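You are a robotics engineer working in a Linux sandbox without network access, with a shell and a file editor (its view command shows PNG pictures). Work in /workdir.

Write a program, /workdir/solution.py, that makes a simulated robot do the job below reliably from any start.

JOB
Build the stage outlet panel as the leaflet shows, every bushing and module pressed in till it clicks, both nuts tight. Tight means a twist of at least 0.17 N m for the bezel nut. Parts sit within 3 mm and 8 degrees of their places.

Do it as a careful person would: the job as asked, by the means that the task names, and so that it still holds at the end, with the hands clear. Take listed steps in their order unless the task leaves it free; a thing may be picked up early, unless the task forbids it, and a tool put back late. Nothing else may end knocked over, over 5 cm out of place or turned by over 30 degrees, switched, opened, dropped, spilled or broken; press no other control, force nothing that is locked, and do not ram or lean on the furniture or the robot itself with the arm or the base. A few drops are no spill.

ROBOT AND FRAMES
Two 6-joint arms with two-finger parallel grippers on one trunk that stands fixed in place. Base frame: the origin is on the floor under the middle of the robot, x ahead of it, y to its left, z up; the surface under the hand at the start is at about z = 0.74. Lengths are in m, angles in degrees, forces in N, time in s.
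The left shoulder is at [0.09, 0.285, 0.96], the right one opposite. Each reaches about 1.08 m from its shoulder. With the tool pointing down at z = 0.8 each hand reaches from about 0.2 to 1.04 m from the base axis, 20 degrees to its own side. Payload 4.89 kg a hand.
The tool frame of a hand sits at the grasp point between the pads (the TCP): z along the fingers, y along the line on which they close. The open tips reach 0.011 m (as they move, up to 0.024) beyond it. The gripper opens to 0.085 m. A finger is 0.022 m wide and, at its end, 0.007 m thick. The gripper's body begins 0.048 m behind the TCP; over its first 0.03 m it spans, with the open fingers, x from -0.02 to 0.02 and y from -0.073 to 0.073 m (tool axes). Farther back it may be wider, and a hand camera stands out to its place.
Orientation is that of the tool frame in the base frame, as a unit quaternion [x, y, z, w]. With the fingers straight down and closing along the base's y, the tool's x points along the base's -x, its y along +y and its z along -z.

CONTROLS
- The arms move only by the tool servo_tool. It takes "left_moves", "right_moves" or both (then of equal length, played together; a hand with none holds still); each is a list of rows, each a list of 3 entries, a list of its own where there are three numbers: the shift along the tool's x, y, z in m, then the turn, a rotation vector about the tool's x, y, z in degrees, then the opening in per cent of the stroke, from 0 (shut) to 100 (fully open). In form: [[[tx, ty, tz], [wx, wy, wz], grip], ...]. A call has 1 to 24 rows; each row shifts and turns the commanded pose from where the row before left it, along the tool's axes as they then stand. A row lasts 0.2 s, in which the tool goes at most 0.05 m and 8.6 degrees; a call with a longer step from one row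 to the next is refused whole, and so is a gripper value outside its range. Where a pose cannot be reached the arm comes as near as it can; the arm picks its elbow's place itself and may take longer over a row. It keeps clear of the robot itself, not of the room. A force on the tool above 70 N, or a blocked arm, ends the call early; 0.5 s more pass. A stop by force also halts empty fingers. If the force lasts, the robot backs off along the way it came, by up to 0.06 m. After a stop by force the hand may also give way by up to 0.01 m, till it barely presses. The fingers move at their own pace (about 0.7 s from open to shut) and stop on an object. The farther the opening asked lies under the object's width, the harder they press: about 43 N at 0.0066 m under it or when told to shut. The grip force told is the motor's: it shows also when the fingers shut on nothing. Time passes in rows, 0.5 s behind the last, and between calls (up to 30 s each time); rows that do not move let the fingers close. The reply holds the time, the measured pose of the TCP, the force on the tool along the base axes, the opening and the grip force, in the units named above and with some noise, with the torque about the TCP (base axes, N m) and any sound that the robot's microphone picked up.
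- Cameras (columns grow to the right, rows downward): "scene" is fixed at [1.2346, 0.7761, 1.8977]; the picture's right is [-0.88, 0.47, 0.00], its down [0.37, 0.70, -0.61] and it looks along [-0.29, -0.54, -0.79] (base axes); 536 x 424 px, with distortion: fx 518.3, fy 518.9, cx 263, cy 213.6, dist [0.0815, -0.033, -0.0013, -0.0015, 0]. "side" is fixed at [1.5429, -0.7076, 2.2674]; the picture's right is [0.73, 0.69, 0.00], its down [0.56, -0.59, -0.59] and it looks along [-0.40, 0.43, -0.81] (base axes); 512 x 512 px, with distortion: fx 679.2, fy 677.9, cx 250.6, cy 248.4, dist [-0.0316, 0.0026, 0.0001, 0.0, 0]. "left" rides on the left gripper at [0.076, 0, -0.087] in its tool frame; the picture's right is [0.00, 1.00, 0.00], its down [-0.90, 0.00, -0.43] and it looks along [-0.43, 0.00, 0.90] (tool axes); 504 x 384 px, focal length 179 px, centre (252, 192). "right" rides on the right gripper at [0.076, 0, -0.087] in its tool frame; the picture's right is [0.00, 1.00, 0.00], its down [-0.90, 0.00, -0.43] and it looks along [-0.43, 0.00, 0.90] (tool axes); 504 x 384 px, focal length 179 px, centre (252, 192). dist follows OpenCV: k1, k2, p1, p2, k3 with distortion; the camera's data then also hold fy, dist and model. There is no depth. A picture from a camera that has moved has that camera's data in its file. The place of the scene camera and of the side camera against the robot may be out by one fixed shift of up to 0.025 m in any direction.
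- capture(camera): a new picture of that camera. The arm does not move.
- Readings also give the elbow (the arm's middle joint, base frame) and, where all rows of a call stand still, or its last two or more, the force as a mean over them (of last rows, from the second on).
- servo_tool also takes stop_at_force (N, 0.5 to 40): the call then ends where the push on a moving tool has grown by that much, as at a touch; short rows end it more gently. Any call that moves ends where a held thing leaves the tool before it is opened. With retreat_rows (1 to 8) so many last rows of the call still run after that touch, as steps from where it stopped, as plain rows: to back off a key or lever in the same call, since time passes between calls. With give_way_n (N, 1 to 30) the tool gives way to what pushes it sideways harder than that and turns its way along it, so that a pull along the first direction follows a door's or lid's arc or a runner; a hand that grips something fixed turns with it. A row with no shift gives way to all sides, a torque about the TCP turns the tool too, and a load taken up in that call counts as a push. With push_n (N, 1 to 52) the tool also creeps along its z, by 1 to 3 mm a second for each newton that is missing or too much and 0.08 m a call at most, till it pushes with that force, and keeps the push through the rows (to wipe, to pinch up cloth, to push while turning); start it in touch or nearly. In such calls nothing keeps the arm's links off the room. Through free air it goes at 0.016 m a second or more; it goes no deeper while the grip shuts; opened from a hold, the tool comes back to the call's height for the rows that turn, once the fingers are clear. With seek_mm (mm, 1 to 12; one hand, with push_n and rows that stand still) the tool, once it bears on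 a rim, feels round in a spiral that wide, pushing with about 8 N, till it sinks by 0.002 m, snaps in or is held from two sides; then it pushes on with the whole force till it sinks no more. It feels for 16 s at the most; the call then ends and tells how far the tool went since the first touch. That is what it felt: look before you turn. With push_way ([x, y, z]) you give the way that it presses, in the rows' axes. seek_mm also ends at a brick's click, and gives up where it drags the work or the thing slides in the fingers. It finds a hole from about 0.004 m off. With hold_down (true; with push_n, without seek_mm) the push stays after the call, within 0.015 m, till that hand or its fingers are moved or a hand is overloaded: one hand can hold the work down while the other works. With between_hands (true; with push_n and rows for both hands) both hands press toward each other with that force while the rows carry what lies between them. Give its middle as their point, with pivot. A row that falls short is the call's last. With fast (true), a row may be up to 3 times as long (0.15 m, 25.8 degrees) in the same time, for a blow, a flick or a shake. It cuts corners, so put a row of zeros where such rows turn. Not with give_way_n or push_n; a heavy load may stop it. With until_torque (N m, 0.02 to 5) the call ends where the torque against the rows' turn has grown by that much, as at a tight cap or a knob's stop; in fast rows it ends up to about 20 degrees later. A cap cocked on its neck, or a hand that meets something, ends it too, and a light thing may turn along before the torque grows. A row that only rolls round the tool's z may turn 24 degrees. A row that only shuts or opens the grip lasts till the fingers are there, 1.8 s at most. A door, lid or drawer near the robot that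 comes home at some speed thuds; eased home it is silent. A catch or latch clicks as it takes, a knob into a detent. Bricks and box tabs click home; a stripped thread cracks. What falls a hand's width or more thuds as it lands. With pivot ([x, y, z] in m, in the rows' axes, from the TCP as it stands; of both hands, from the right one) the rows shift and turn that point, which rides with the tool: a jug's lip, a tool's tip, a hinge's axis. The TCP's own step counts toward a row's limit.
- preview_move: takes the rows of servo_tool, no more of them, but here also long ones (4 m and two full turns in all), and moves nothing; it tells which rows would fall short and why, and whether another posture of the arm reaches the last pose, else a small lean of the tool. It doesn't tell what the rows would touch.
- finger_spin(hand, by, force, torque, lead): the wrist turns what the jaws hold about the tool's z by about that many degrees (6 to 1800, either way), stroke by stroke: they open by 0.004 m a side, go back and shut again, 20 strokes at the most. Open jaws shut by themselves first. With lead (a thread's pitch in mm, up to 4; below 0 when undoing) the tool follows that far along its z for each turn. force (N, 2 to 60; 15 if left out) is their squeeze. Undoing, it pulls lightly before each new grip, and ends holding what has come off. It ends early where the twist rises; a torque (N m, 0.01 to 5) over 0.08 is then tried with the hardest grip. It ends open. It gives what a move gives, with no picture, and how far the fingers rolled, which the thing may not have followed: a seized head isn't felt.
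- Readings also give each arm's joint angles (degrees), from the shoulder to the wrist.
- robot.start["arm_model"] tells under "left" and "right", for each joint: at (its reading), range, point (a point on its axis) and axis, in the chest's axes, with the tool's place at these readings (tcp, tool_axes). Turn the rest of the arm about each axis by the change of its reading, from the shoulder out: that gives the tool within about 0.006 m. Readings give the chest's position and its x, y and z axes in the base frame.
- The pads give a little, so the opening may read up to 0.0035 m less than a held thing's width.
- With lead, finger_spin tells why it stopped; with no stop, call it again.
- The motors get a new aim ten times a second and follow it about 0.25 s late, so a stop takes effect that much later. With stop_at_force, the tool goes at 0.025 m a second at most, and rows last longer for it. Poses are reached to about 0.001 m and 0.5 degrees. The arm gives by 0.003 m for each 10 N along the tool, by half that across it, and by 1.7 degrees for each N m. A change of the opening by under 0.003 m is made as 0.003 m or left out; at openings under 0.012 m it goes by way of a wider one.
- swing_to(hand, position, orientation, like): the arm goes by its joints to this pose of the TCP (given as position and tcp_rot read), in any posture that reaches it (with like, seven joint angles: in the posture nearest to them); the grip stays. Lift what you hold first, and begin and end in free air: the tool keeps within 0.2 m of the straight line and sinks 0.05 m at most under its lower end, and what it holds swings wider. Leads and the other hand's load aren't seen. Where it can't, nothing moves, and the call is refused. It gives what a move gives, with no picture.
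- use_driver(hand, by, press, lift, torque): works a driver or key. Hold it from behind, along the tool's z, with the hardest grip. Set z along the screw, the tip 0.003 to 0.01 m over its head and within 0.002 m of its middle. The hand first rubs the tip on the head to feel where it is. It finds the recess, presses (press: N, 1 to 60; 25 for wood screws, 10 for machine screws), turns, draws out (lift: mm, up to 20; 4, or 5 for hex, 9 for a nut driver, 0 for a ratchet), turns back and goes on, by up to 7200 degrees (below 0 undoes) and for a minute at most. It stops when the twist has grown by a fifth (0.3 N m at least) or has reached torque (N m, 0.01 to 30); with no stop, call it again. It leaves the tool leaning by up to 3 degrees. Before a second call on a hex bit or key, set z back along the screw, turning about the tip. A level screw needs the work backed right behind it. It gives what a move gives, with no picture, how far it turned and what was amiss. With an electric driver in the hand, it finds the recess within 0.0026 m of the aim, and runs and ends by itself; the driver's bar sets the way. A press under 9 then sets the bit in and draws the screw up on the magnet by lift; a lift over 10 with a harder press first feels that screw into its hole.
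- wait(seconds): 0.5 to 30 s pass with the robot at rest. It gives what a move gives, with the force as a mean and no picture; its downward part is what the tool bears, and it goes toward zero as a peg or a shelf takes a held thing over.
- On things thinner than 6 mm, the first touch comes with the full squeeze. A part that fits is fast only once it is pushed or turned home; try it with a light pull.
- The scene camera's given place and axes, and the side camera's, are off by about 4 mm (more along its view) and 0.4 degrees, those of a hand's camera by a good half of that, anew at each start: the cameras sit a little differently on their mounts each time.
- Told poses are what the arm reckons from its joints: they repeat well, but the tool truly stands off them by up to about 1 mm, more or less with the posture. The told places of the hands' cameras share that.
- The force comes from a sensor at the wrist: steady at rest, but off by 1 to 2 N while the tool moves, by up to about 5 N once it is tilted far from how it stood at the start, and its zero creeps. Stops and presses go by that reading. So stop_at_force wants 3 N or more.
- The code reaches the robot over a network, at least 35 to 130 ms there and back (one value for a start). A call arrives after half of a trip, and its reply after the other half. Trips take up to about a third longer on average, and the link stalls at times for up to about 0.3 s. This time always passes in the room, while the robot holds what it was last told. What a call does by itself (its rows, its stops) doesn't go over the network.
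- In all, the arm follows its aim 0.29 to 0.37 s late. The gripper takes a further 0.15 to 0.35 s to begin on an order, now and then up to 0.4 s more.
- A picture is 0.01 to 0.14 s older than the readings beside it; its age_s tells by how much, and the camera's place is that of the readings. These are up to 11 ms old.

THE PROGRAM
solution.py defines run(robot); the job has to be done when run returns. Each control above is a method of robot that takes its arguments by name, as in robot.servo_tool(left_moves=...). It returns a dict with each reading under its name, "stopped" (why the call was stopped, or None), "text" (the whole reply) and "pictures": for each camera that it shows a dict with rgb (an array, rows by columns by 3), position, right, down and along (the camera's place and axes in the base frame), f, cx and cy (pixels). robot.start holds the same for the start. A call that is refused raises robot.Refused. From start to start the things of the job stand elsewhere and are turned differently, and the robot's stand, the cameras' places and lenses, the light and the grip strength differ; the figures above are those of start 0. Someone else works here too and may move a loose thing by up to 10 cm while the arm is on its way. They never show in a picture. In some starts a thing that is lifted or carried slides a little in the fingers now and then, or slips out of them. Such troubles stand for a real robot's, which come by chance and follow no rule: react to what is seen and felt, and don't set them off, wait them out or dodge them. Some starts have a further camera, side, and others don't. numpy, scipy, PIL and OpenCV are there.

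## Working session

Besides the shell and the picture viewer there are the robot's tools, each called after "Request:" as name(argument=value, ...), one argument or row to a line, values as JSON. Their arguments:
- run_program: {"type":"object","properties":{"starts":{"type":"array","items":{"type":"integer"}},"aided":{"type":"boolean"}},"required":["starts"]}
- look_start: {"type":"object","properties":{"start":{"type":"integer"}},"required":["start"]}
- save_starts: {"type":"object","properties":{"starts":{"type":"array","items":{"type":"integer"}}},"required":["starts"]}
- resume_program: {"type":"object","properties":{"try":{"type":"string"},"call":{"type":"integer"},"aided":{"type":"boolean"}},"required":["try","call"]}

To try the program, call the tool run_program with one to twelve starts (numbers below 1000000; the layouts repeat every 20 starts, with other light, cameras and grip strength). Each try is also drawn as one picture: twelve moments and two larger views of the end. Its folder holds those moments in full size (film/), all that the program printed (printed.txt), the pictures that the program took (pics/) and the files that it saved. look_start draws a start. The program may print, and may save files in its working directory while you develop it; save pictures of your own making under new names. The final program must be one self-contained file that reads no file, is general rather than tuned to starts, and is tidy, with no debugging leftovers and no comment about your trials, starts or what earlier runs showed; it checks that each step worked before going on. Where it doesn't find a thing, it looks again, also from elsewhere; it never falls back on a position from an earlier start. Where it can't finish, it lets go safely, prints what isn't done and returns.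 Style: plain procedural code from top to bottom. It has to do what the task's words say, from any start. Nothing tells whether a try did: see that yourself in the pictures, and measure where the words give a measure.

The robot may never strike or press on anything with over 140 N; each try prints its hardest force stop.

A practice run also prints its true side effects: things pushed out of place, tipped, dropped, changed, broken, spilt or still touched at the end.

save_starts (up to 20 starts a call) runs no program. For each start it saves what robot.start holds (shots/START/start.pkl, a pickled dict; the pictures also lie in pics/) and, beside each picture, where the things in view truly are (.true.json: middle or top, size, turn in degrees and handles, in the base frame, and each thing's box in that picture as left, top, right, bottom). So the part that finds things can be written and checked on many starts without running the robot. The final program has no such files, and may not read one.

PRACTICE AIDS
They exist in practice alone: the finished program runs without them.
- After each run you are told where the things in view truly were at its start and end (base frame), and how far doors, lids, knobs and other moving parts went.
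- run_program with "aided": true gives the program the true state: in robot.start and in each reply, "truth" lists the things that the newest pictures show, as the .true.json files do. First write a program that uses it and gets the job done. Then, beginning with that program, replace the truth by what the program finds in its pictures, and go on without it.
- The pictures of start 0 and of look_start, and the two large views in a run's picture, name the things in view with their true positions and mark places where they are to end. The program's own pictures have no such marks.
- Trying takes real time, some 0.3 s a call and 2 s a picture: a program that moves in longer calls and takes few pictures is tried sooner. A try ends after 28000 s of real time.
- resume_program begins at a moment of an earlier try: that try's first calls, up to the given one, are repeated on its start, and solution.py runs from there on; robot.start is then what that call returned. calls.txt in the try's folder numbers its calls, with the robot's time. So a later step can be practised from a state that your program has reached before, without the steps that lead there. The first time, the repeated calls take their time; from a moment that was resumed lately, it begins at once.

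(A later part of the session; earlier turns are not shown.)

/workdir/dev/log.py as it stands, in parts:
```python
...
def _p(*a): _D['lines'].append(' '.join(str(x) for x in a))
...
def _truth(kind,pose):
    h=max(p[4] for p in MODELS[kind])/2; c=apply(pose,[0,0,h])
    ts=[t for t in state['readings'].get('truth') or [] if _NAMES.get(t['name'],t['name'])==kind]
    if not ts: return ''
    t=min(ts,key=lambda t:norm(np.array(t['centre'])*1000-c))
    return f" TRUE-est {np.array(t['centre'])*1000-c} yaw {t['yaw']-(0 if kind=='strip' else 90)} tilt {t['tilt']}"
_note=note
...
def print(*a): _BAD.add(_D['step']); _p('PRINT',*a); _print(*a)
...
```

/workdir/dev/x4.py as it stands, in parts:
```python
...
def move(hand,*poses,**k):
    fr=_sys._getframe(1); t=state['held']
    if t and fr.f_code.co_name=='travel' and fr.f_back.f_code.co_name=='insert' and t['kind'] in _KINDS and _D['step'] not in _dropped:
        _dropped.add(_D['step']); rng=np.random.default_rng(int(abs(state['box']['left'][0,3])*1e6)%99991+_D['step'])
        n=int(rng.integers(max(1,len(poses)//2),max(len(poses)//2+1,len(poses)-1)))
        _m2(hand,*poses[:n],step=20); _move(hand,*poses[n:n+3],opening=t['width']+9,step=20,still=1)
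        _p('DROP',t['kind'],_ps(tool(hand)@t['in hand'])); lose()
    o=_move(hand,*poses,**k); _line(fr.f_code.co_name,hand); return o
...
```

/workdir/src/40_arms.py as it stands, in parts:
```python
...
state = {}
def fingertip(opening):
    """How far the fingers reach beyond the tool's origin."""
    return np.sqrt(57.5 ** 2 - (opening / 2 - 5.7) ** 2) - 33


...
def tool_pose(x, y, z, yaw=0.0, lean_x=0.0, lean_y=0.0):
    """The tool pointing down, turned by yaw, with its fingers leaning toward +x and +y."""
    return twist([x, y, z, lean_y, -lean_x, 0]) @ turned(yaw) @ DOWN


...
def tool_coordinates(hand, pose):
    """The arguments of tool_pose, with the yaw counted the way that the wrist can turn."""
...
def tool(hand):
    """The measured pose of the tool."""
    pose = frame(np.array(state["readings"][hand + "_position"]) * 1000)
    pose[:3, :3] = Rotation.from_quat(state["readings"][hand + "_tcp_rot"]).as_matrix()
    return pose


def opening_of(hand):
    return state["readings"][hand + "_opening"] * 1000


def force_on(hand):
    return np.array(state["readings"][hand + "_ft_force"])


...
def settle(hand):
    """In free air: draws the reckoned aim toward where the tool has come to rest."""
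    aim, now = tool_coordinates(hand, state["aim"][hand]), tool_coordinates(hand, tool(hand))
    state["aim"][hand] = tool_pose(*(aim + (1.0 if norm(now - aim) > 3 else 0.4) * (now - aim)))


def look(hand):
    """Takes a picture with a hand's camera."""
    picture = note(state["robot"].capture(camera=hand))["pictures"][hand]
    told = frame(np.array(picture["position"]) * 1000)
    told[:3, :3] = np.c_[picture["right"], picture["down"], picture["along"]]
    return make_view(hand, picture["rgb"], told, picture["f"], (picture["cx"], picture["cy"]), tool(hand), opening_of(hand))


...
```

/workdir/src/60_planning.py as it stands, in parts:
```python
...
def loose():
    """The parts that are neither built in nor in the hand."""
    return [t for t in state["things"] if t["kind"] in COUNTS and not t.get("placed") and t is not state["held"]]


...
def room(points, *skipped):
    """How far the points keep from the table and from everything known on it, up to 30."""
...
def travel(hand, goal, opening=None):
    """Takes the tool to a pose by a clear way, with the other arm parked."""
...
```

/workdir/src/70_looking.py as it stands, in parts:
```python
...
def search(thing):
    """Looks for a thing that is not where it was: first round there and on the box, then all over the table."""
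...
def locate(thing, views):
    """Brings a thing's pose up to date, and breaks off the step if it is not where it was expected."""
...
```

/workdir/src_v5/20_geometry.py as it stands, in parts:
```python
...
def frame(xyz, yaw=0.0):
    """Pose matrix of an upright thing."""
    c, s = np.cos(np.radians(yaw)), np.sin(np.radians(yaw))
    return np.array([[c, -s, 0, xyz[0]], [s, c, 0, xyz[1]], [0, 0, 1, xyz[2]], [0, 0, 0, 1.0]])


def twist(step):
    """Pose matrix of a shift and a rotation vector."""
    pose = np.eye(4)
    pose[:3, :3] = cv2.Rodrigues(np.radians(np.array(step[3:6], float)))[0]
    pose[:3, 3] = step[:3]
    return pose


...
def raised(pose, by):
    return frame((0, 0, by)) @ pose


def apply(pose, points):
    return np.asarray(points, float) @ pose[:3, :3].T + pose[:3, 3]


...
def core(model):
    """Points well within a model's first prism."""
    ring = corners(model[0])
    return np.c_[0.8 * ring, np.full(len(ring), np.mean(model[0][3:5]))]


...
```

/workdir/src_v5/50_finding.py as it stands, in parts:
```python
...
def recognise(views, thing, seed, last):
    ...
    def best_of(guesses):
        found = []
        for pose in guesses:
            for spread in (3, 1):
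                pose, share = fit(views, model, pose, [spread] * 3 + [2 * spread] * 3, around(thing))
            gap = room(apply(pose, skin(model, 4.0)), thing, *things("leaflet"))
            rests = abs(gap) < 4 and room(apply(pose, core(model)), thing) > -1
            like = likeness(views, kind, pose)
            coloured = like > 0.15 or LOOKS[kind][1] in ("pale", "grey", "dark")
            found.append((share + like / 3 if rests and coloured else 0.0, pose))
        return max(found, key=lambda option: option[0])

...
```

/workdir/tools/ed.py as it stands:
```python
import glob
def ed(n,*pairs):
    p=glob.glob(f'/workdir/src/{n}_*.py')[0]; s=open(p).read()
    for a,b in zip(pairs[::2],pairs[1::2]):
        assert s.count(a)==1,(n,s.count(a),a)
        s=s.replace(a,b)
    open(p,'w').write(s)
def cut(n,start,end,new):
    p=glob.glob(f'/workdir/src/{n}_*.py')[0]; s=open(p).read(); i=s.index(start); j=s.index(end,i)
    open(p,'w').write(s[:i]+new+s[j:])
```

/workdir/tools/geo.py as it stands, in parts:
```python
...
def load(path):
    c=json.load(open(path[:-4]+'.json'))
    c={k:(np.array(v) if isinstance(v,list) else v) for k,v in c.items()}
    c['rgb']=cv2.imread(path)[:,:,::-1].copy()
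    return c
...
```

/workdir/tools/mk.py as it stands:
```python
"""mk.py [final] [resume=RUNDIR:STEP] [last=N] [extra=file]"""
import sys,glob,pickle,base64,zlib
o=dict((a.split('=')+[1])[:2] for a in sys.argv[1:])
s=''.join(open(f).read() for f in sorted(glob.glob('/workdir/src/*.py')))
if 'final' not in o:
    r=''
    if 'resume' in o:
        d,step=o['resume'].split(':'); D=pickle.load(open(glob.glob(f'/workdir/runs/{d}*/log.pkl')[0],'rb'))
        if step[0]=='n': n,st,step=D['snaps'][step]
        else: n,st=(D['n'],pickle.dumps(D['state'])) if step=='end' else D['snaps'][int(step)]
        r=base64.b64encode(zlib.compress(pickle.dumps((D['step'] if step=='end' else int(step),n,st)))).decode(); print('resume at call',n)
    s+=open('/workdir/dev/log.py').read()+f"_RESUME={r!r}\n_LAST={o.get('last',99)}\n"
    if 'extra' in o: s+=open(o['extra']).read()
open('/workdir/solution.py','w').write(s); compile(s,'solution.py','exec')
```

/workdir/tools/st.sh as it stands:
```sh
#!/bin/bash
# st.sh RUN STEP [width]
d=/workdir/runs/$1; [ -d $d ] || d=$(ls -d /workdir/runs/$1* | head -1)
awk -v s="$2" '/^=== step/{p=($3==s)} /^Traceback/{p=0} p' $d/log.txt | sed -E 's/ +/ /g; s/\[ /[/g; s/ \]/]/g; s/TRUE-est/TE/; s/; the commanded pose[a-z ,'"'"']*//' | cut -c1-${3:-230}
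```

Request:
run_program(
  starts=[34,35,36,37,38,39,33,18],
  aided=true,
)

```text
start 34: the program ran to its end; ended at 515 s after 241 calls; force stops 0; side effects: none; picture: runs/027_start34/film.png
truly, at the start (base frame, m): barrier strip middle [0.935, -0.275, 0.765], turned 90.0 degrees; barrier strip middle [0.895, -0.275, 0.765], turned 90.0 degrees; power faceplate middle [0.931, 0.304, 0.751], turned 91.0 degrees; audio faceplate middle [0.877, 0.435, 0.751], turned 69.0 degrees; data faceplate middle [0.908, 0.206, 0.751], turned 86.0 degrees; panel bezel middle [0.733, -0.341, 0.745], turned 86.0 degrees; cable bushing middle [0.737, -0.071, 0.749], turned 61.0 degrees; cable bushing middle [0.709, -0.005, 0.749], turned 78.0 degrees; cable bushing middle [0.757, 0.089, 0.749], turned 89.0 degrees; power module middle [0.76, 0.176, 0.756], turned 72.0 degrees; power module middle [0.694, 0.173, 0.756], turned 84.0 degrees; audio module middle [0.758, 0.24, 0.756], turned 127.0 degrees; audio module middle [0.654, 0.277, 0.756], turned 106.0 degrees; audio module middle [0.769, 0.311, 0.756], turned 69.0 degrees; audio module middle [0.605, 0.252, 0.756], turned 66.0 degrees; data module middle [0.708, 0.315, 0.756], turned 114.0 degrees
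truly, at the end (base frame, m): barrier strip middle [0.866, -0.031, 0.775], turned 0.0 degrees; barrier strip middle [0.865, 0.031, 0.776], turned 180.0 degrees; power faceplate middle [0.931, 0.304, 0.751], turned 91.0 degrees; audio faceplate middle [0.877, 0.435, 0.751], turned 69.0 degrees; data faceplate middle [0.908, 0.206, 0.751], turned 86.0 degrees; panel bezel middle [0.733, -0.341, 0.745], turned 86.0 degrees; cable bushing middle [0.865, -0.062, 0.757], turned 151.0 degrees; cable bushing middle [0.865, 0.0, 0.757], turned 137.0 degrees; cable bushing middle [0.865, 0.062, 0.757], turned -1.0 degrees; power module middle [0.76, 0.176, 0.756], turned 72.0 degrees; power module middle [0.694, 0.173, 0.756], turned 84.0 degrees; audio module middle [0.758, 0.24, 0.756], turned 127.0 degrees; audio module middle [0.654, 0.277, 0.756], turned 106.0 degrees; audio module middle [0.769, 0.311, 0.756], turned 69.0 degrees; audio module middle [0.605, 0.252, 0.756], turned 66.0 degrees; data module middle [0.708, 0.315, 0.756], turned 114.0 degrees

start 35: the program ran to its end; ended at 521 s after 248 calls; force stops 0; side effects: none; picture: runs/027_start35/film.png
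truly, at the start (base frame, m): barrier strip middle [0.935, -0.275, 0.765], turned 90.0 degrees; barrier strip middle [0.895, -0.275, 0.765], turned 90.0 degrees; power faceplate middle [0.947, 0.282, 0.751], turned 94.0 degrees; audio faceplate middle [0.882, 0.423, 0.751], turned 96.0 degrees; data faceplate middle [0.976, 0.182, 0.751], turned 86.0 degrees; panel bezel middle [0.75, -0.285, 0.745], turned 94.0 degrees; cable bushing middle [0.722, -0.102, 0.749], turned 91.0 degrees; cable bushing middle [0.753, 0.016, 0.749], turned 66.0 degrees; cable bushing middle [0.695, -0.048, 0.749], turned 69.0 degrees; power module middle [0.772, 0.193, 0.756], turned 97.0 degrees; power module middle [0.705, 0.129, 0.756], turned 99.0 degrees; audio module middle [0.847, 0.181, 0.756], turned 81.0 degrees; audio module middle [0.768, 0.283, 0.756], turned 85.0 degrees; audio module middle [0.835, 0.234, 0.756], turned 71.0 degrees; audio module middle [0.658, 0.331, 0.756], turned 67.0 degrees; data module middle [0.832, 0.318, 0.756], turned 114.0 degrees
truly, at the end (base frame, m): barrier strip middle [0.864, -0.031, 0.775], turned -180.0 degrees; barrier strip middle [0.864, 0.031, 0.776], turned 0.0 degrees; power faceplate middle [0.947, 0.282, 0.751], turned 94.0 degrees; audio faceplate middle [0.882, 0.423, 0.751], turned 96.0 degrees; data faceplate middle [0.976, 0.182, 0.751], turned 86.0 degrees; panel bezel middle [0.75, -0.285, 0.745], turned 94.0 degrees; cable bushing middle [0.865, -0.062, 0.757], turned 176.0 degrees; cable bushing middle [0.865, 0.062, 0.757], turned -24.0 degrees; cable bushing middle [0.865, 0.0, 0.757], turned -171.0 degrees; power module middle [0.772, 0.193, 0.756], turned 97.0 degrees; power module middle [0.705, 0.129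, 0.756], turned 99.0 degrees; audio module middle [0.847, 0.181, 0.756], turned 81.0 degrees; audio module middle [0.768, 0.283, 0.756], turned 85.0 degrees; audio module middle [0.835, 0.234, 0.756], turned 71.0 degrees; audio module middle [0.658, 0.331, 0.756], turned 67.0 degrees; data module middle [0.832, 0.318, 0.756], turned 114.0 degrees

start 36: the program ran to its end; ended at 913 s after 393 calls; force stops 0; side effects: none; picture: runs/027_start36/film.png
truly, at the start (base frame, m): barrier strip middle [0.935, -0.275, 0.765], turned 90.0 degrees; barrier strip middle [0.895, -0.275, 0.765], turned 90.0 degrees; power faceplate middle [0.892, 0.305, 0.751], turned 94.0 degrees; audio faceplate middle [0.87, 0.432, 0.751], turned 92.0 degrees; data faceplate middle [0.927, 0.199, 0.751], turned 83.0 degrees; panel bezel middle [0.76, -0.335, 0.745], turned 94.0 degrees; cable bushing middle [0.78, -0.095, 0.749], turned 58.0 degrees; cable bushing middle [0.729, 0.006, 0.749], turned 100.0 degrees; cable bushing middle [0.766, 0.062, 0.749], turned 96.0 degrees; power module middle [0.768, 0.153, 0.756], turned 77.0 degrees; power module middle [0.682, 0.07, 0.756], turned 98.0 degrees; audio module middle [0.749, 0.246, 0.756], turned 70.0 degrees; audio module middle [0.776, 0.316, 0.756], turned 84.0 degrees; audio module middle [0.687, 0.211, 0.756], turned 90.0 degrees; audio module middle [0.645, 0.257, 0.756], turned 100.0 degrees; data module middle [0.757, 0.396, 0.756], turned 82.0 degrees
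truly, at the end (base frame, m): barrier strip middle [0.865, 0.031, 0.776], turned 0.0 degrees; barrier strip middle [0.907, -0.189, 0.741], turned -3.0 degrees; power faceplate middle [0.892, 0.305, 0.751], turned 94.0 degrees; audio faceplate middle [0.87, 0.432, 0.751], turned 92.0 degrees; data faceplate middle [0.927, 0.199, 0.751], turned 83.0 degrees; panel bezel middle [0.76, -0.335, 0.745], turned 94.0 degrees; cable bushing middle [0.865, -0.062, 0.757], turned -31.0 degrees; cable bushing middle [0.865, 0.0, 0.757], turned 148.0 degrees; cable bushing middle [0.865, 0.062, 0.757], turned 6.0 degrees; power module middle [0.768, 0.153, 0.756], turned 77.0 degrees; power module middle [0.682, 0.07, 0.756], turned 98.0 degrees; audio module middle [0.749, 0.246, 0.756], turned 70.0 degrees; audio module middle [0.776, 0.316, 0.756], turned 84.0 degrees; audio module middle [0.687, 0.211, 0.756], turned 90.0 degrees; audio module middle [0.645, 0.257, 0.756], turned 100.0 degrees; data module middle [0.757, 0.396, 0.756], turned 82.0 degrees

start 37: the program ran to its end; ended at 708 s after 330 calls; force stops 0; side effects: none; picture: runs/027_start37/film.png
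truly, at the start (base frame, m): barrier strip middle [0.935, -0.275, 0.765], turned 90.0 degrees; barrier strip middle [0.895, -0.275, 0.765], turned 90.0 degrees; power faceplate middle [0.973, 0.297, 0.751], turned 91.0 degrees; audio faceplate middle [0.935, 0.386, 0.751], turned 87.0 degrees; data faceplate middle [0.924, 0.186, 0.751], turned 87.0 degrees; panel bezel middle [0.712, -0.345, 0.745], turned 112.0 degrees; cable bushing middle [0.778, -0.071, 0.749], turned 105.0 degrees; cable bushing middle [0.719, -0.035, 0.749], turned 76.0 degrees; cable bushing middle [0.701, 0.051, 0.749], turned 63.0 degrees; power module middle [0.768, 0.194, 0.756], turned 89.0 degrees; power module middle [0.7, 0.184, 0.756], turned 95.0 degrees; audio module middle [0.772, 0.144, 0.756], turned 102.0 degrees; audio module middle [0.827, 0.347, 0.756], turned 120.0 degrees; audio module middle [0.695, 0.263, 0.756], turned 60.0 degrees; audio module middle [0.693, 0.325, 0.756], turned 85.0 degrees; data module middle [0.761, 0.321, 0.756], turned 108.0 degrees
truly, at the end (base frame, m): barrier strip middle [0.865, -0.031, 0.776], turned 180.0 degrees; barrier strip middle [0.865, 0.026, 0.767], turned 27.0 degrees; power faceplate middle [0.973, 0.297, 0.751], turned 91.0 degrees; audio faceplate middle [0.935, 0.386, 0.751], turned 87.0 degrees; data faceplate middle [0.924, 0.186, 0.751], turned 87.0 degrees; panel bezel middle [0.712, -0.345, 0.745], turned 112.0 degrees; cable bushing middle [0.865, -0.062, 0.757], turned 30.0 degrees; cable bushing middle [0.865, 0.0, 0.757], turned 1.0 degrees; cable bushing middle [0.865, 0.062, 0.757], turned 154.0 degrees; power module middle [0.768, 0.194, 0.756], turned 89.0 degrees; power module middle [0.7, 0.184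, 0.756], turned 95.0 degrees; audio module middle [0.772, 0.144, 0.756], turned 102.0 degrees; audio module middle [0.827, 0.347, 0.756], turned 120.0 degrees; audio module middle [0.695, 0.263, 0.756], turned 60.0 degrees; audio module middle [0.693, 0.325, 0.756], turned 85.0 degrees; data module middle [0.761, 0.321, 0.756], turned 108.0 degrees

start 38: the program ran to its end; ended at 482 s after 232 calls; force stops 0; side effects: none; picture: runs/027_start38/film.png
truly, at the start (base frame, m): barrier strip middle [0.935, -0.275, 0.765], turned 90.0 degrees; barrier strip middle [0.895, -0.275, 0.765], turned 90.0 degrees; power faceplate middle [0.903, 0.297, 0.751], turned 89.0 degrees; audio faceplate middle [0.92, 0.403, 0.751], turned 91.0 degrees; data faceplate middle [0.92, 0.212, 0.751], turned 86.0 degrees; panel bezel middle [0.764, -0.29, 0.745], turned 82.0 degrees; cable bushing middle [0.731, -0.074, 0.749], turned 67.0 degrees; cable bushing middle [0.78, 0.001, 0.749], turned 104.0 degrees; cable bushing middle [0.77, 0.106, 0.749], turned 120.0 degrees; power module middle [0.739, 0.187, 0.756], turned 91.0 degrees; power module middle [0.675, 0.206, 0.756], turned 91.0 degrees; audio module middle [0.815, 0.187, 0.756], turned 82.0 degrees; audio module middle [0.792, 0.271, 0.756], turned 79.0 degrees; audio module middle [0.743, 0.272, 0.756], turned 81.0 degrees; audio module middle [0.623, 0.255, 0.756], turned 86.0 degrees; data module middle [0.694, 0.287, 0.756], turned 116.0 degrees
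truly, at the end (base frame, m): barrier strip middle [0.865, -0.031, 0.776], turned -180.0 degrees; barrier strip middle [0.864, 0.03, 0.775], turned 0.0 degrees; power faceplate middle [0.903, 0.297, 0.751], turned 89.0 degrees; audio faceplate middle [0.92, 0.403, 0.751], turned 91.0 degrees; data faceplate middle [0.92, 0.212, 0.751], turned 86.0 degrees; panel bezel middle [0.764, -0.29, 0.745], turned 82.0 degrees; cable bushing middle [0.865, -0.062, 0.757], turned 157.0 degrees; cable bushing middle [0.865, 0.0, 0.757], turned 134.0 degrees; cable bushing middle [0.865, 0.062, 0.757], turned 41.0 degrees; power module middle [0.739, 0.187, 0.756], turned 91.0 degrees; power module middle [0.675, 0.206, 0.756], turned 91.0 degrees; audio module middle [0.815, 0.187, 0.756], turned 82.0 degrees; audio module middle [0.792, 0.271, 0.756], turned 79.0 degrees; audio module middle [0.743, 0.272, 0.756], turned 81.0 degrees; audio module middle [0.623, 0.255, 0.756], turned 86.0 degrees; data module middle [0.694, 0.287, 0.756], turned 116.0 degrees

start 39: the program ran to its end; ended at 798 s after 374 calls; force stops 0; side effects: none; picture: runs/027_start39/film.png
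truly, at the start (base frame, m): barrier strip middle [0.935, -0.275, 0.765], turned 90.0 degrees; barrier strip middle [0.895, -0.275, 0.765], turned 90.0 degrees; power faceplate middle [0.908, 0.307, 0.751], turned 89.0 degrees; audio faceplate middle [0.983, 0.415, 0.751], turned 115.0 degrees; data faceplate middle [0.92, 0.203, 0.751], turned 105.0 degrees; panel bezel middle [0.754, -0.33, 0.745], turned 90.0 degrees; cable bushing middle [0.745, -0.094, 0.749], turned 56.0 degrees; cable bushing middle [0.724, -0.024, 0.749], turned 117.0 degrees; cable bushing middle [0.73, 0.032, 0.749], turned 90.0 degrees; power module middle [0.781, 0.173, 0.756], turned 70.0 degrees; power module middle [0.719, 0.132, 0.756], turned 100.0 degrees; audio module middle [0.706, 0.205, 0.756], turned 83.0 degrees; audio module middle [0.801, 0.3, 0.756], turned 120.0 degrees; audio module middle [0.78, 0.239, 0.756], turned 117.0 degrees; audio module middle [0.722, 0.253, 0.756], turned 73.0 degrees; data module middle [0.763, 0.389, 0.756], turned 96.0 degrees
truly, at the end (base frame, m): barrier strip middle [0.864, -0.031, 0.776], turned 0.0 degrees; barrier strip middle [0.864, 0.03, 0.775], turned 0.0 degrees; power faceplate middle [0.908, 0.307, 0.751], turned 89.0 degrees; audio faceplate middle [0.983, 0.415, 0.751], turned 115.0 degrees; data faceplate middle [0.92, 0.203, 0.751], turned 105.0 degrees; panel bezel middle [0.754, -0.33, 0.745], turned 90.0 degrees; cable bushing middle [0.865, -0.062, 0.757], turned 146.0 degrees; cable bushing middle [0.865, 0.0, 0.757], turned 162.0 degrees; cable bushing middle [0.865, 0.062, 0.757], turned 0.0 degrees; power module middle [0.781, 0.173, 0.756], turned 70.0 degrees; power module middle [0.719, 0.132, 0.756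], turned 100.0 degrees; audio module middle [0.706, 0.205, 0.756], turned 83.0 degrees; audio module middle [0.801, 0.3, 0.756], turned 120.0 degrees; audio module middle [0.78, 0.239, 0.756], turned 117.0 degrees; audio module middle [0.722, 0.253, 0.756], turned 73.0 degrees; data module middle [0.763, 0.389, 0.756], turned 96.0 degrees

start 33: the program ran to its end; ended at 663 s after 304 calls; force stops 0; side effects: none; picture: runs/027_start33/film.png
truly, at the start (base frame, m): barrier strip middle [0.935, -0.275, 0.765], turned 90.0 degrees; barrier strip middle [0.895, -0.275, 0.765], turned 90.0 degrees; power faceplate middle [0.885, 0.298, 0.751], turned 87.0 degrees; audio faceplate middle [0.939, 0.405, 0.751], turned 84.0 degrees; data faceplate middle [0.873, 0.202, 0.751], turned 105.0 degrees; panel bezel middle [0.726, -0.339, 0.745], turned 88.0 degrees; cable bushing middle [0.769, -0.07, 0.749], turned 86.0 degrees; cable bushing middle [0.717, -0.042, 0.749], turned 110.0 degrees; cable bushing middle [0.689, 0.02, 0.749], turned 55.0 degrees; power module middle [0.761, 0.152, 0.756], turned 84.0 degrees; power module middle [0.67, 0.152, 0.756], turned 70.0 degrees; audio module middle [0.764, 0.269, 0.756], turned 58.0 degrees; audio module middle [0.822, 0.364, 0.756], turned 102.0 degrees; audio module middle [0.646, 0.263, 0.756], turned 85.0 degrees; audio module middle [0.748, 0.205, 0.756], turned 65.0 degrees; data module middle [0.831, 0.417, 0.756], turned 64.0 degrees
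truly, at the end (base frame, m): barrier strip middle [0.865, -0.056, 0.768], turned 0.0 degrees; barrier strip middle [0.865, 0.03, 0.775], turned 0.0 degrees; power faceplate middle [0.885, 0.298, 0.751], turned 87.0 degrees; audio faceplate middle [0.939, 0.405, 0.751], turned 84.0 degrees; data faceplate middle [0.873, 0.202, 0.751], turned 105.0 degrees; panel bezel middle [0.726, -0.339, 0.745], turned 88.0 degrees; cable bushing middle [0.865, -0.062, 0.757], turned 176.0 degrees; cable bushing middle [0.865, 0.062, 0.757], turned 20.0 degrees; cable bushing middle [0.865, 0.0, 0.757], turned 114.0 degrees; power module middle [0.761, 0.152, 0.756], turned 84.0 degrees; power module middle [0.67, 0.152, 0.756], turned 70.0 degrees; audio module middle [0.764, 0.269, 0.756], turned 58.0 degrees; audio module middle [0.822, 0.364, 0.756], turned 102.0 degrees; audio module middle [0.646, 0.263, 0.756], turned 85.0 degrees; audio module middle [0.748, 0.205, 0.756], turned 65.0 degrees; data module middle [0.831, 0.417, 0.756], turned 64.0 degrees

start 18: the program ran to its end; ended at 485 s after 244 calls; force stops 0; side effects: none; picture: runs/027_start18/film.png
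truly, at the start (base frame, m): barrier strip middle [0.935, -0.275, 0.765], turned 90.0 degrees; barrier strip middle [0.895, -0.275, 0.765], turned 90.0 degrees; power faceplate middle [0.903, 0.297, 0.751], turned 89.0 degrees; audio faceplate middle [0.92, 0.403, 0.751], turned 91.0 degrees; data faceplate middle [0.92, 0.212, 0.751], turned 86.0 degrees; panel bezel middle [0.764, -0.29, 0.745], turned 82.0 degrees; cable bushing middle [0.731, -0.074, 0.749], turned 67.0 degrees; cable bushing middle [0.78, 0.001, 0.749], turned 104.0 degrees; cable bushing middle [0.77, 0.106, 0.749], turned 120.0 degrees; power module middle [0.739, 0.187, 0.756], turned 91.0 degrees; power module middle [0.675, 0.206, 0.756], turned 91.0 degrees; audio module middle [0.815, 0.187, 0.756], turned 82.0 degrees; audio module middle [0.792, 0.271, 0.756], turned 79.0 degrees; audio module middle [0.743, 0.272, 0.756], turned 81.0 degrees; audio module middle [0.623, 0.255, 0.756], turned 86.0 degrees; data module middle [0.694, 0.287, 0.756], turned 116.0 degrees
truly, at the end (base frame, m): barrier strip middle [0.864, -0.031, 0.775], turned 0.0 degrees; barrier strip middle [0.865, 0.031, 0.776], turned 0.0 degrees; power faceplate middle [0.903, 0.297, 0.751], turned 89.0 degrees; audio faceplate middle [0.92, 0.403, 0.751], turned 91.0 degrees; data faceplate middle [0.92, 0.212, 0.751], turned 86.0 degrees; panel bezel middle [0.764, -0.29, 0.745], turned 82.0 degrees; cable bushing middle [0.865, -0.062, 0.757], turned 157.0 degrees; cable bushing middle [0.865, 0.0, 0.757], turned 138.0 degrees; cable bushing middle [0.865, 0.062, 0.757], turned 30.0 degrees; power module middle [0.739, 0.187, 0.756], turned 91.0 degrees; power module middle [0.675, 0.206, 0.756],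 turned 91.0 degrees; audio module middle [0.815, 0.187, 0.756], turned 82.0 degrees; audio module middle [0.792, 0.271, 0.756], turned 79.0 degrees; audio module middle [0.743, 0.272, 0.756], turned 81.0 degrees; audio module middle [0.623, 0.255, 0.756], turned 86.0 degrees; data module middle [0.694, 0.287, 0.756], turned 116.0 degrees
```

```bash
cd /workdir; python3 tools/sum.py 027
```

```text
## 027_start18
4 strip : OUT (847,-28,780 t97 1.25) SLID SLID
5 strip : OUT (876,-41,778 t85 1.18)
## 027_start33
4 strip : OUT (868,11,784 t12 1.14)
5 strip : OUT (869,-80,778 t93 1.26) fingers missed  (869,-43,777 t91 1.17) fingers missed  (865,-50,767 t93 1.06) DRAG (865,-38,767 t91 1.12) DRAG (865,-76,767 t90 1.10) ... DRAG FAILED
## 027_start34
4 strip : OUT (874,3,776 t82 1.22) SLID SLID
5 strip : OUT (867,-38,776 t85 1.26) SLID
## 027_start35
2 bushing : notthere (768,-23,741 t0 1.19)
4 strip : OUT (862,3,769 t34 1.02) SLID
5 strip : OUT (877,-50,799 t92 1.19)
## 027_start36
1 bushing : SLID
3 bushing : SLID
4 strip : OUT x1 (904,-206,739 t60 0.89 ERR8 t90) SLID
5 strip : DRAG x10 DRAG (903,-206,738 t60 0.89 ERR8 t90) DRAG (903,-206,738 t60 0.86 ERR8 t90) DRAG (904,-206,738 t60 0.88 ERR8 t90) DRAG (904,-206,738 t57 0.84 ERR8 t90) DRAG ... DRAG FAILED
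## 027_start37
4 strip : OUT (852,33,757 t60 1.23) fingers missed  (853,34,757 t61 1.12) fingers missed  (854,38,757 t64 1.14) fingers missed  (856,40,757 t66 1.12) fingers missed  (857,40,757 t66 1.13) ... fingers missed  FAILED
5 strip : OUT (872,-47,797 t90 1.19)
## 027_start38
4 strip : OUT (854,-31,776 t89 1.05)
5 strip : OUT (872,-54,797 t90 1.21)
## 027_start39
4 strip : OUT (836,1,770 t93 1.13) notthere (836,1,769 t92 1.13) SLID SLID
5 strip : OUT (916,-188,740 t70 1.18) fingers missed  (917,-192,741 t91 1.24) fingers missed  (913,-158,741 t88 1.26) fingers missed  (914,-162,741 t89 1.27) fingers missed  (915,-166,740 t88 1.29) ... (916,-172,741 t89 1.25) SLID
```

```bash
cd /workdir && for r in 39:5 37:4 33:5; do tools/st.sh 027_start${r%:*} ${r#*:} 175 | grep -E "PLAN| pick |missed" | grep -B6 "fingers missed" | grep -E "PLAN|pick" | sed 's/T\[[^]]*\]//' | awk '/PLAN/||NR%6==3||NR%6==4||NR%6==5' | cut -c1-135 | head -12; echo; done; python3 tools/fails.py 027_start36:4 027_start33:5 027_start37:4 027_start39:5:2
```

```text
PLAN strip at [916.3 -188.4 740.3] y7.8 t70.0 cost 5.4 right last True (1.2s) w38.476 [878.6 -176. 763.8 7.8 -0.1 4.] [878.6 -176. 763.
 #236 t502.7 pick r [878.4 -175.8 762.9 7.6 -0.1 3.7] e[0. 0. 0.] F[0.6 -0.1 1.4]  op 48.3/0.2 stopped in row 9 (right hand): the force
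 #237 t503.8 pick r [878.5 -175.8 763.9 7.6 -0.1 3.8] e[0.1 0. -0.2] F[0.5 -0.2 0.2]  op 48.1/0.0 
 #238 t505.3 pick r [879.1 -175.7 768.4 7.5 0.1 3.6] e[0.7 0.1 4.3] F[0.6 0.1 7.3]  op 29.9/2.9 
PLAN strip at [911.8 -153.4 741.] y7.3 t90.0 cost 0.0 right last True (0.8s) w39.5 [854.3 -180.6 763.2 7.3 -0. 0.] [854.3 -180.6 763.2 
 #258 t551.6 pick r [854.4 -181. 760.9 7.5 0. 0.] e[0. 0. 0.] F[0.7 -0.5 1.2]  op 49.2/0.1 stopped in row 5 (right hand): the force on 
 #259 t552.8 pick r [854.3 -180.5 762. 7.5 0. 0.] e[-0.1 0.5 -0.1] F[0.8 -0.3 0.2]  op 49.2/0.1 
 #260 t554.5 pick r [854.7 -180.6 765.9 7.5 0.1 -0.2] e[0.3 0.4 3.8] F[-0.4 0.3 5.8]  op 30.4/0.8 
PLAN strip at [912.9 -158. 741.2] y7.4 t90.0 cost 0.0 right last True (0.0s) w39.5 [862.9 -184.4 763.4 7.4 -0. -0.] [862.9 -184.4 763.4
 #280 t598.3 pick r [863.6 -184.3 760.8 8.1 -0. 0.1] e[0. 0. 0.] F[1.1 -0.6 0.9]  op 49.2/0.1 stopped in row 5 (right hand): the force 
 #281 t599.4 pick r [863.5 -184.1 762.1 8.1 0.1 0.2] e[-0.1 0.2 0.1] F[0.9 -0.7 -0.2]  op 49.2/0.0 
 #282 t601.1 pick r [863.9 -184.1 765.7 8.1 0.2 0.] e[0.3 0.2 3.7] F[0.1 -0.8 6.5]  op 30.4/0.7 

PLAN strip at [851.6 32.6 756.8] y37.6 t60.0 cost 9.6 left last False (8.8s) w38.476 [859.7 22.8 784.5 36.4 3.4 -14.9] [742.3 444.8 774
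 #150 t301.8 pick l [859.3 24.4 785.5 36.1 3.2 -14.9] e[0. 0. 0.] F[0.8 1.4 1.7]  op 43.6/0.0 stopped in row 10 (left hand): the force 
 #151 t302.9 pick l [859.2 24.7 786.5 36.1 3.1 -15.1] e[-0.1 0.3 -0.2] F[0.6 1.1 0.4]  op 43.6/0.0 
 #152 t304.5 pick l [860.8 22.4 789.9 36. 4. -15.3] e[1.5 -2. 3.2] F[5.7 -4. 4.6]  op 30.4/4.1 
PLAN strip at [852.6 34.3 757.4] y35.9 t61.0 cost 8.7 left last False (9.0s) w38.476 [852.9 17.9 783.5 35.9 8.2 -10.1] [734.7 438.6 772
 #172 t350.7 pick l [852.6 18.4 784.3 35.4 8.1 -10.1] e[0. 0. 0.] F[0.5 1.4 1.4]  op 43.2/0.4 stopped in row 9 (left hand): the force o
 #173 t351.8 pick l [852.3 18.4 785.3 35.5 8.2 -10.2] e[-0.3 0. -0.2] F[0.5 1. 0.4]  op 43.2/0.1 
 #174 t354.2 pick l [852.8 17.8 790.2 35.3 8.4 -10.1] e[0.2 -0.6 4.7] F[1.4 -0.7 8.1]  op 27.6/4.7 
PLAN strip at [854.5 37.7 757.4] y32.4 t64.2 cost 7.7 left last False (7.5s) w38.476 [847.9 16.1 783.9 31.7 -0.8 -12.1] [728.3 434.4 77
 #195 t405.0 pick l [847.9 16.7 784.3 31.9 -0.7 -12.] e[0. 0. 0.] F[-0.1 0.7 1.4]  op 48.4/0.0 stopped in row 10 (left hand): the force
 #196 t406.1 pick l [848.2 16.8 785.2 31.9 -0.9 -12.1] e[0.3 0.1 -0.3] F[0.1 0.5 0.3]  op 48.4/0.0 
 #197 t407.9 pick l [848.9 15.8 788.7 31.8 -0.5 -12.] e[1. -0.9 3.2] F[2. -1.2 5.1]  op 29.6/2.1 

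PLAN strip at [868.9 -40.5 776.1] y0.5 t87.4 cost 8.9 right last True (2.7s) w39.5 [919.3 -58.7 817.1 0. 18.2 -2.7] [919.3 -58.7 817.1 
 #201 t403.4 pick r [919.7 -58.3 816.5 -0.1 18.1 -2.7] e[0. 0. 0.] F[0. 0.7 -0.1]  op 43.9/0.5 stopped in row 7 (right hand): the force
 #202 t404.6 pick r [919.7 -57.9 817.7 -0.1 18.1 -2.8] e[0. 0.4 -0.] F[0.1 1.1 -1.2]  op 43.9/0.0 
 #203 t406.1 pick r [919.3 -57.9 818.9 -0.1 18.1 -2.8] e[-0.4 0.4 1.2] F[-0.9 2.2 2.1]  op 31.4/0.0 
PLAN strip at [867.9 -82.2 776.2] y-1.4 t89.2 cost 17.2 right last True (4.6s) w39.244 [913.1 -60.9 813.2 -3. 10.4 -7.4] [913.1 -60.9 8
 #223 t450.6 pick r [912.9 -60.9 809.4 -3. 10.4 -7.6] e[0. 0. 0.] F[1. 0.5 0.6]  op 43.6/0.1 stopped in row 8 (right hand): the force o
 #224 t451.8 pick r [912.9 -61. 809.5 -2.9 10.4 -7.5] e[0. -0.1 -1.1] F[0.3 0.5 -2.6]  op 43.6/0.2 
 #225 t454.1 pick r [913. -61. 810.1 -2.9 10.3 -7.4] e[0. 0. 0.] F[0.2 0.5 -0.2]  op 27.1/0.1 stopped in row 2 (right hand): the held t
PLAN strip at [865.2 -75.5 766.8] y0.2 t90.0 cost 15.6 left last True (1.8s) w38.476 [822.1 -51.2 783.2 0.2 0.1 -16.] [822.1 -51.2 783.
 #281 t605.0 pick l [822.3 -48.9 784.4 0. -0.1 -15.9] e[0. 0. 0.] F[-1.5 1.5 1.1]  op 42.9/0.1 stopped in row 7 (left hand): the force 
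 #282 t606.2 pick l [822.2 -48.8 785.6 -0. -0.1 -15.9] e[-0.1 0.1 -0.] F[-1.6 1.3 -0.5]  op 42.9/0.1 
 #283 t607.7 pick l [822.2 -48.9 785.7 0. -0.1 -15.9] e[-0.1 0. 0.1] F[-1.8 1.3 -0.1]  op 30.0/0.2 

027_start36:4 [139, 141, 143] seed [ 905. -175.  709.] -3 true [([0.907, -0.189, 0.741], -3.0, 90)] got [ 905. -188.  739.] 91 0.00 was 0.00 like 0.93 4s
027_start33:5 [190, 193, 195] seed [874. -44. 740.] 9 true [([0.869, -0.061, 0.778], 0.0, 90)] got [869. -60. 777.] 93 1.26 was 1.26 like 0.90 5s
027_start37:4 [140, 142, 144] seed [867.   9. 740.] 36 true [([0.862, 0.019, 0.767], 37.0, 119)] got [862.  19. 767.] 60 1.23 was 1.23 like 0.88 5s
027_start39:5:2 [270, 272, 274] seed [ 914. -193.  708.] 6 true [([0.915, -0.177, 0.741], 8.0, 90)] got [ 915. -178.  741.] 88 1.26 was 1.26 like 0.95 5s
```

```bash
cd /workdir && cat > /tmp/f.py <<'EOF'
import glob,re
for f in sorted(glob.glob('/workdir/runs/0[12]*/log.txt')):
    L=open(f).read().split('\n')
    for i,l in enumerate(L):
        m=re.match(r'PLAN strip at \[\s*(\S+)\s+(\S+)\s+(\S+)\s*\] y\S+ t(\S+).* w(3\d\S*) \[([^\]]*)\]',l)
        if m and float(m[3])<744:
            P=[]
            for k in L[i+1:i+16]:
                if k.startswith('PLAN'): break
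                g=re.search(r' pick . \[([^\]]*)\] e\[[^\]]*\] F\[([^\]]*)\].* op (\S+)',k)
                if g: P.append(f"{g[1].split()[2]}/F{g[2].split()[2]}/{g[3].split('/')[0]}"+('S' if 'stopped' in k else ''))
            print(f.split('/')[3],m[3],'t'+m[4],m[6].split()[2:3]+m[6].split()[4:],P[1:4])
EOF
python3 /tmp/f.py | tr -d "'"; tools/st.sh 027_start36 4 175 | grep RECOG
```

```text
020_start13 741.5 t70.9 [764.6, 1.6, 2.7] [765./F1.4/49.9, 770.1/F9.3/28.5, 771.1/F0.1/49.5]
027_start39 740.3 t70.0 [763.8, -0.1, 4.] [762.9/F1.4/48.3S, 763.9/F0.2/48.1, 768.4/F7.3/29.9]
027_start39 741. t90.0 [763.2, -0., 0.] [760.9/F1.2/49.2S, 762./F0.2/49.2, 765.9/F5.8/30.4]
027_start39 741.2 t90.0 [763.4, -0., -0.] [760.8/F0.9/49.2S, 762.1/F-0.2/49.2, 765.7/F6.5/30.4]
027_start39 741.2 t90.0 [763.5, -0., -0.] [760.9/F1.2/49.2S, 762./F0.2/49.2, 765.9/F6.1/30.4]
027_start39 740.9 t90.0 [763.2, 0., -0.] [761.4/F2./46.5S, 762.3/F0.5/46.5, 765.9/F6.5/30.4]
027_start39 741.4 t90.0 [765.8, 15.2, 3.2] [763.2/F0.1/49.2S, 764.2/F-0.2/49.2, 764.7/F2.1/38.9]
RECOG strip [139, 141, 143] seed [904.6 -175.2 708.8] y-3.0 t0.0 -> [906.9 -168.4 739.4] y-3.4 t88.2 score 0.00 (9.6s) TE [1.3 -0.9 1.] yaw -3.0 tilt 90
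RECOG strip [145, 147, 149] seed [902.6 -201.2 708.8] y-3.0 t0.0 -> [904.4 -206.4 738.8] y-3.1 t59.8 score 0.89 (3.3s) TE [1.7 0.4 -7.7] yaw -3.0 tilt 90
```

View /workdir/v/a.png

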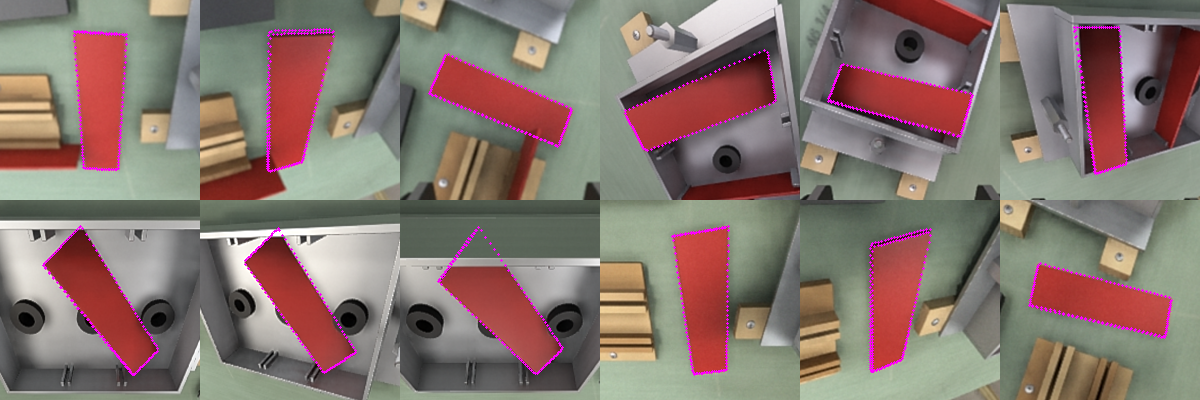

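```bash
cd /workdir && cat > /tmp/e.py <<'EOF'
exec(open('/workdir/tools/ed.py').read())
ed(50,'room(apply(pose, core(model)), thing) > -1','room(apply(raised(pose, 2), core(model)), thing) > -1')
EOF
python3 /tmp/e.py; cat > dev/e5.py <<'EOF'
def experiment():
    t=[t for t in loose() if t['kind']=='strip'][0]; search(t); hand='right'; top=39.5
    for pitch,lift,by,pre in [(0,1.2,3,4.5),(0,1.2,9,4.5),(0,0.5,3,4.5),(0,2,9,10),(0,1.6,3,4.5),(15,1.2,9,10),(15,1.2,3,4.5),(15,1.2,9,4.5),(8,1.2,3,4.5),(25,1.2,9,10),(25,1.2,3,4.5),(-15,1.2,3,4.5),(-15,1.2,9,10),(0,1.2,9,10)]:
        pose=t['pose']; face=twist([0,0,top/2,-90*np.sign(pose[2,1]),0,0]); shift=np.clip(pitch/4,-5,5)
        gs=[face@frame((x,0,-1.3),yaw)@tool_pose(0,0,(11-abs(shift))*np.sin(np.radians(abs(pitch))),0,pitch)@frame((-shift,0,-fingertip(top))) for x in (-43,43) for yaw in (0,180)]
        g=min(gs,key=lambda g:(pose@g)[0,3]+abs(tool_coordinates(hand,pose@g)[3]))
        travel(hand,raised(pose@g,25),top+pre)
        try: locate(t,[look(hand)])
        except RuntimeError:
            search(t); travel(hand,raised(t['pose']@g,25),top+pre)
        at=t['pose']@g; move(hand,raised(at,6),step=6,still=1); settle(hand)
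        move(hand,raised(at,-7),step=4,still=1,stop_at_force=5); z0=tool(hand)[2,3]
        move(hand,raised(tool(hand),lift),step=3,still=1); z1=tool(hand)[2,3]
        move(hand,opening=top-by,still=2); z2=tool(hand)[2,3]; o=opening_of(hand); f=state['readings'][hand+'_grip_force']; fz=force_on(hand)[2]
        move(hand,raised(state['aim'][hand],10),step=5,still=3); tr=_truth('strip',raised(t['pose'],10))
        _p('RES',pitch,lift,by,pre,f'z {z0:.1f} {z1:.1f} {z2:.1f} Fz {fz} op {o:.1f}/{f} -> {opening_of(hand):.1f}',tr)
        move(hand,raised(state['aim'][hand],-9),step=5,still=1); move(hand,opening=50,still=2); move(hand,raised(state['aim'][hand],15),step=8,still=1)
EOF
python3 - <<'EOF'
import pickle
D=pickle.load(open('/workdir/runs/027_start39/log.pkl','rb')); print([(k,v[0]) for k,v in D['snaps'].items()])
EOF
python3 tools/mk.py resume=027_start39:n240 extra=dev/e5.py
```

```text
[(0, 0), (1, 47), (2, 68), (3, 93), (4, 118), ('n133', 133), ('n154', 154), (5, 205), ('n218', 218), ('n240', 240), ('n262', 262), ('n284', 284), ('n306', 306), ('n328', 328)]
resume at call 240
```

Request:
resume_program(
  try="027_start39",
  call=240,
  aided=true,
)

```text
start 39: the program ran to its end; ended at 742 s after 152 calls; force stops 0; side effects: none; picture: runs/028_start39/film.png
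truly, at the start (base frame, m): barrier strip middle [0.935, -0.275, 0.765], turned 90.0 degrees; barrier strip middle [0.895, -0.275, 0.765], turned 90.0 degrees; power faceplate middle [0.908, 0.307, 0.751], turned 89.0 degrees; audio faceplate middle [0.983, 0.415, 0.751], turned 115.0 degrees; data faceplate middle [0.92, 0.203, 0.751], turned 105.0 degrees; panel bezel middle [0.754, -0.33, 0.745], turned 90.0 degrees; cable bushing middle [0.745, -0.094, 0.749], turned 56.0 degrees; cable bushing middle [0.724, -0.024, 0.749], turned 117.0 degrees; cable bushing middle [0.73, 0.032, 0.749], turned 90.0 degrees; power module middle [0.781, 0.173, 0.756], turned 70.0 degrees; power module middle [0.719, 0.132, 0.756], turned 100.0 degrees; audio module middle [0.706, 0.205, 0.756], turned 83.0 degrees; audio module middle [0.801, 0.3, 0.756], turned 120.0 degrees; audio module middle [0.78, 0.239, 0.756], turned 117.0 degrees; audio module middle [0.722, 0.253, 0.756], turned 73.0 degrees; data module middle [0.763, 0.389, 0.756], turned 96.0 degrees
truly, at the end (base frame, m): barrier strip middle [0.919, -0.185, 0.741], turned 10.0 degrees; barrier strip middle [0.864, 0.03, 0.775], turned 0.0 degrees; power faceplate middle [0.908, 0.307, 0.751], turned 89.0 degrees; audio faceplate middle [0.983, 0.415, 0.751], turned 115.0 degrees; data faceplate middle [0.92, 0.203, 0.751], turned 105.0 degrees; panel bezel middle [0.754, -0.33, 0.745], turned 90.0 degrees; cable bushing middle [0.865, -0.062, 0.757], turned 146.0 degrees; cable bushing middle [0.865, 0.0, 0.757], turned 162.0 degrees; cable bushing middle [0.865, 0.062, 0.757], turned 0.0 degrees; power module middle [0.781, 0.173, 0.756], turned 70.0 degrees; power module middle [0.719, 0.132, 0.756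], turned 100.0 degrees; audio module middle [0.706, 0.205, 0.756], turned 83.0 degrees; audio module middle [0.801, 0.3, 0.756], turned 120.0 degrees; audio module middle [0.78, 0.239, 0.756], turned 117.0 degrees; audio module middle [0.722, 0.253, 0.756], turned 73.0 degrees; data module middle [0.763, 0.389, 0.756], turned 96.0 degrees
```

```bash
cd /workdir && grep -E "^RES|Error" runs/028_start39/log.txt | sed 's/TRUE-est/TE/'
```

```text
RES 0 1.2 3 4.5 z 761.7 763.0 763.1 Fz 1.5 op 46.5/0.2 -> 36.8  TE [  0.5   0.5 -10.2] yaw 8.0 tilt 90
RES 0 1.2 9 4.5 z 761.8 762.8 765.9 Fz 6.1 op 31.3/0.5 -> 30.8  TE [ -0.2  -0.9 -10.2] yaw 8.0 tilt 90
RES 0 0.5 3 4.5 z 761.5 761.5 765.7 Fz 5.0 op 34.0/3.6 -> 36.1  TE [  0.   -1.7 -10.2] yaw 8.0 tilt 90
RES 0 2 9 10 z 760.8 762.8 765.7 Fz 4.7 op 30.4/0.5 -> 30.4  TE [  1.1  -4.  -10.2] yaw 9.0 tilt 90
RES 0 1.6 3 4.5 z 761.6 763.4 764.9 Fz 3.0 op 36.8/0.8 -> 36.3  TE [ -0.5   0.1 -10.2] yaw 9.0 tilt 90
RES 15 1.2 9 10 z 763.4 763.9 764.8 Fz 2.5 op 38.9/33.6 -> 38.9  TE [-0.9  0.2 -0.1] yaw 9.0 tilt 90
RES 15 1.2 3 4.5 z 763.9 765.0 765.1 Fz 0.3 op 38.9/19.6 -> 38.9  TE [-1.2 -0.4 -0. ] yaw 9.0 tilt 90
RES 15 1.2 9 4.5 z 763.8 765.2 765.5 Fz 0.2 op 38.9/33.2 -> 38.9  TE [-0.4  0.6  0.1] yaw 9.0 tilt 90
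RES 8 1.2 3 4.5 z 763.0 764.1 764.2 Fz 0.6 op 38.9/20.1 -> 38.9  TE [-0.4  0.2  0.2] yaw 8.0 tilt 90
RES 25 1.2 9 10 z 763.7 764.5 765.2 Fz 2.9 op 38.9/37.3 -> 38.9  TE [-1.6 -0.1  0.3] yaw 8.0 tilt 90
RES 25 1.2 3 4.5 z 764.5 765.4 765.6 Fz 0.0 op 38.9/19.8 -> 38.9  TE [-1.5  0.   0.4] yaw 8.0 tilt 90
RES -15 1.2 3 4.5 z 763.7 764.9 765.0 Fz 0.3 op 38.9/19.9 -> 38.9  TE [-0.1 -0.7  1.6] yaw 9.0 tilt 90
RES -15 1.2 9 10 z 763.0 763.7 764.6 Fz 2.8 op 38.9/32.9 -> 38.9  TE [-0.1  0.5  0.7] yaw 9.0 tilt 90
RES 0 1.2 9 10 z 761.1 762.1 765.9 Fz 6.2 op 30.8/0.3 -> 30.8  TE [-1.1 -5.  -9.2] yaw 10.0 tilt 90
```

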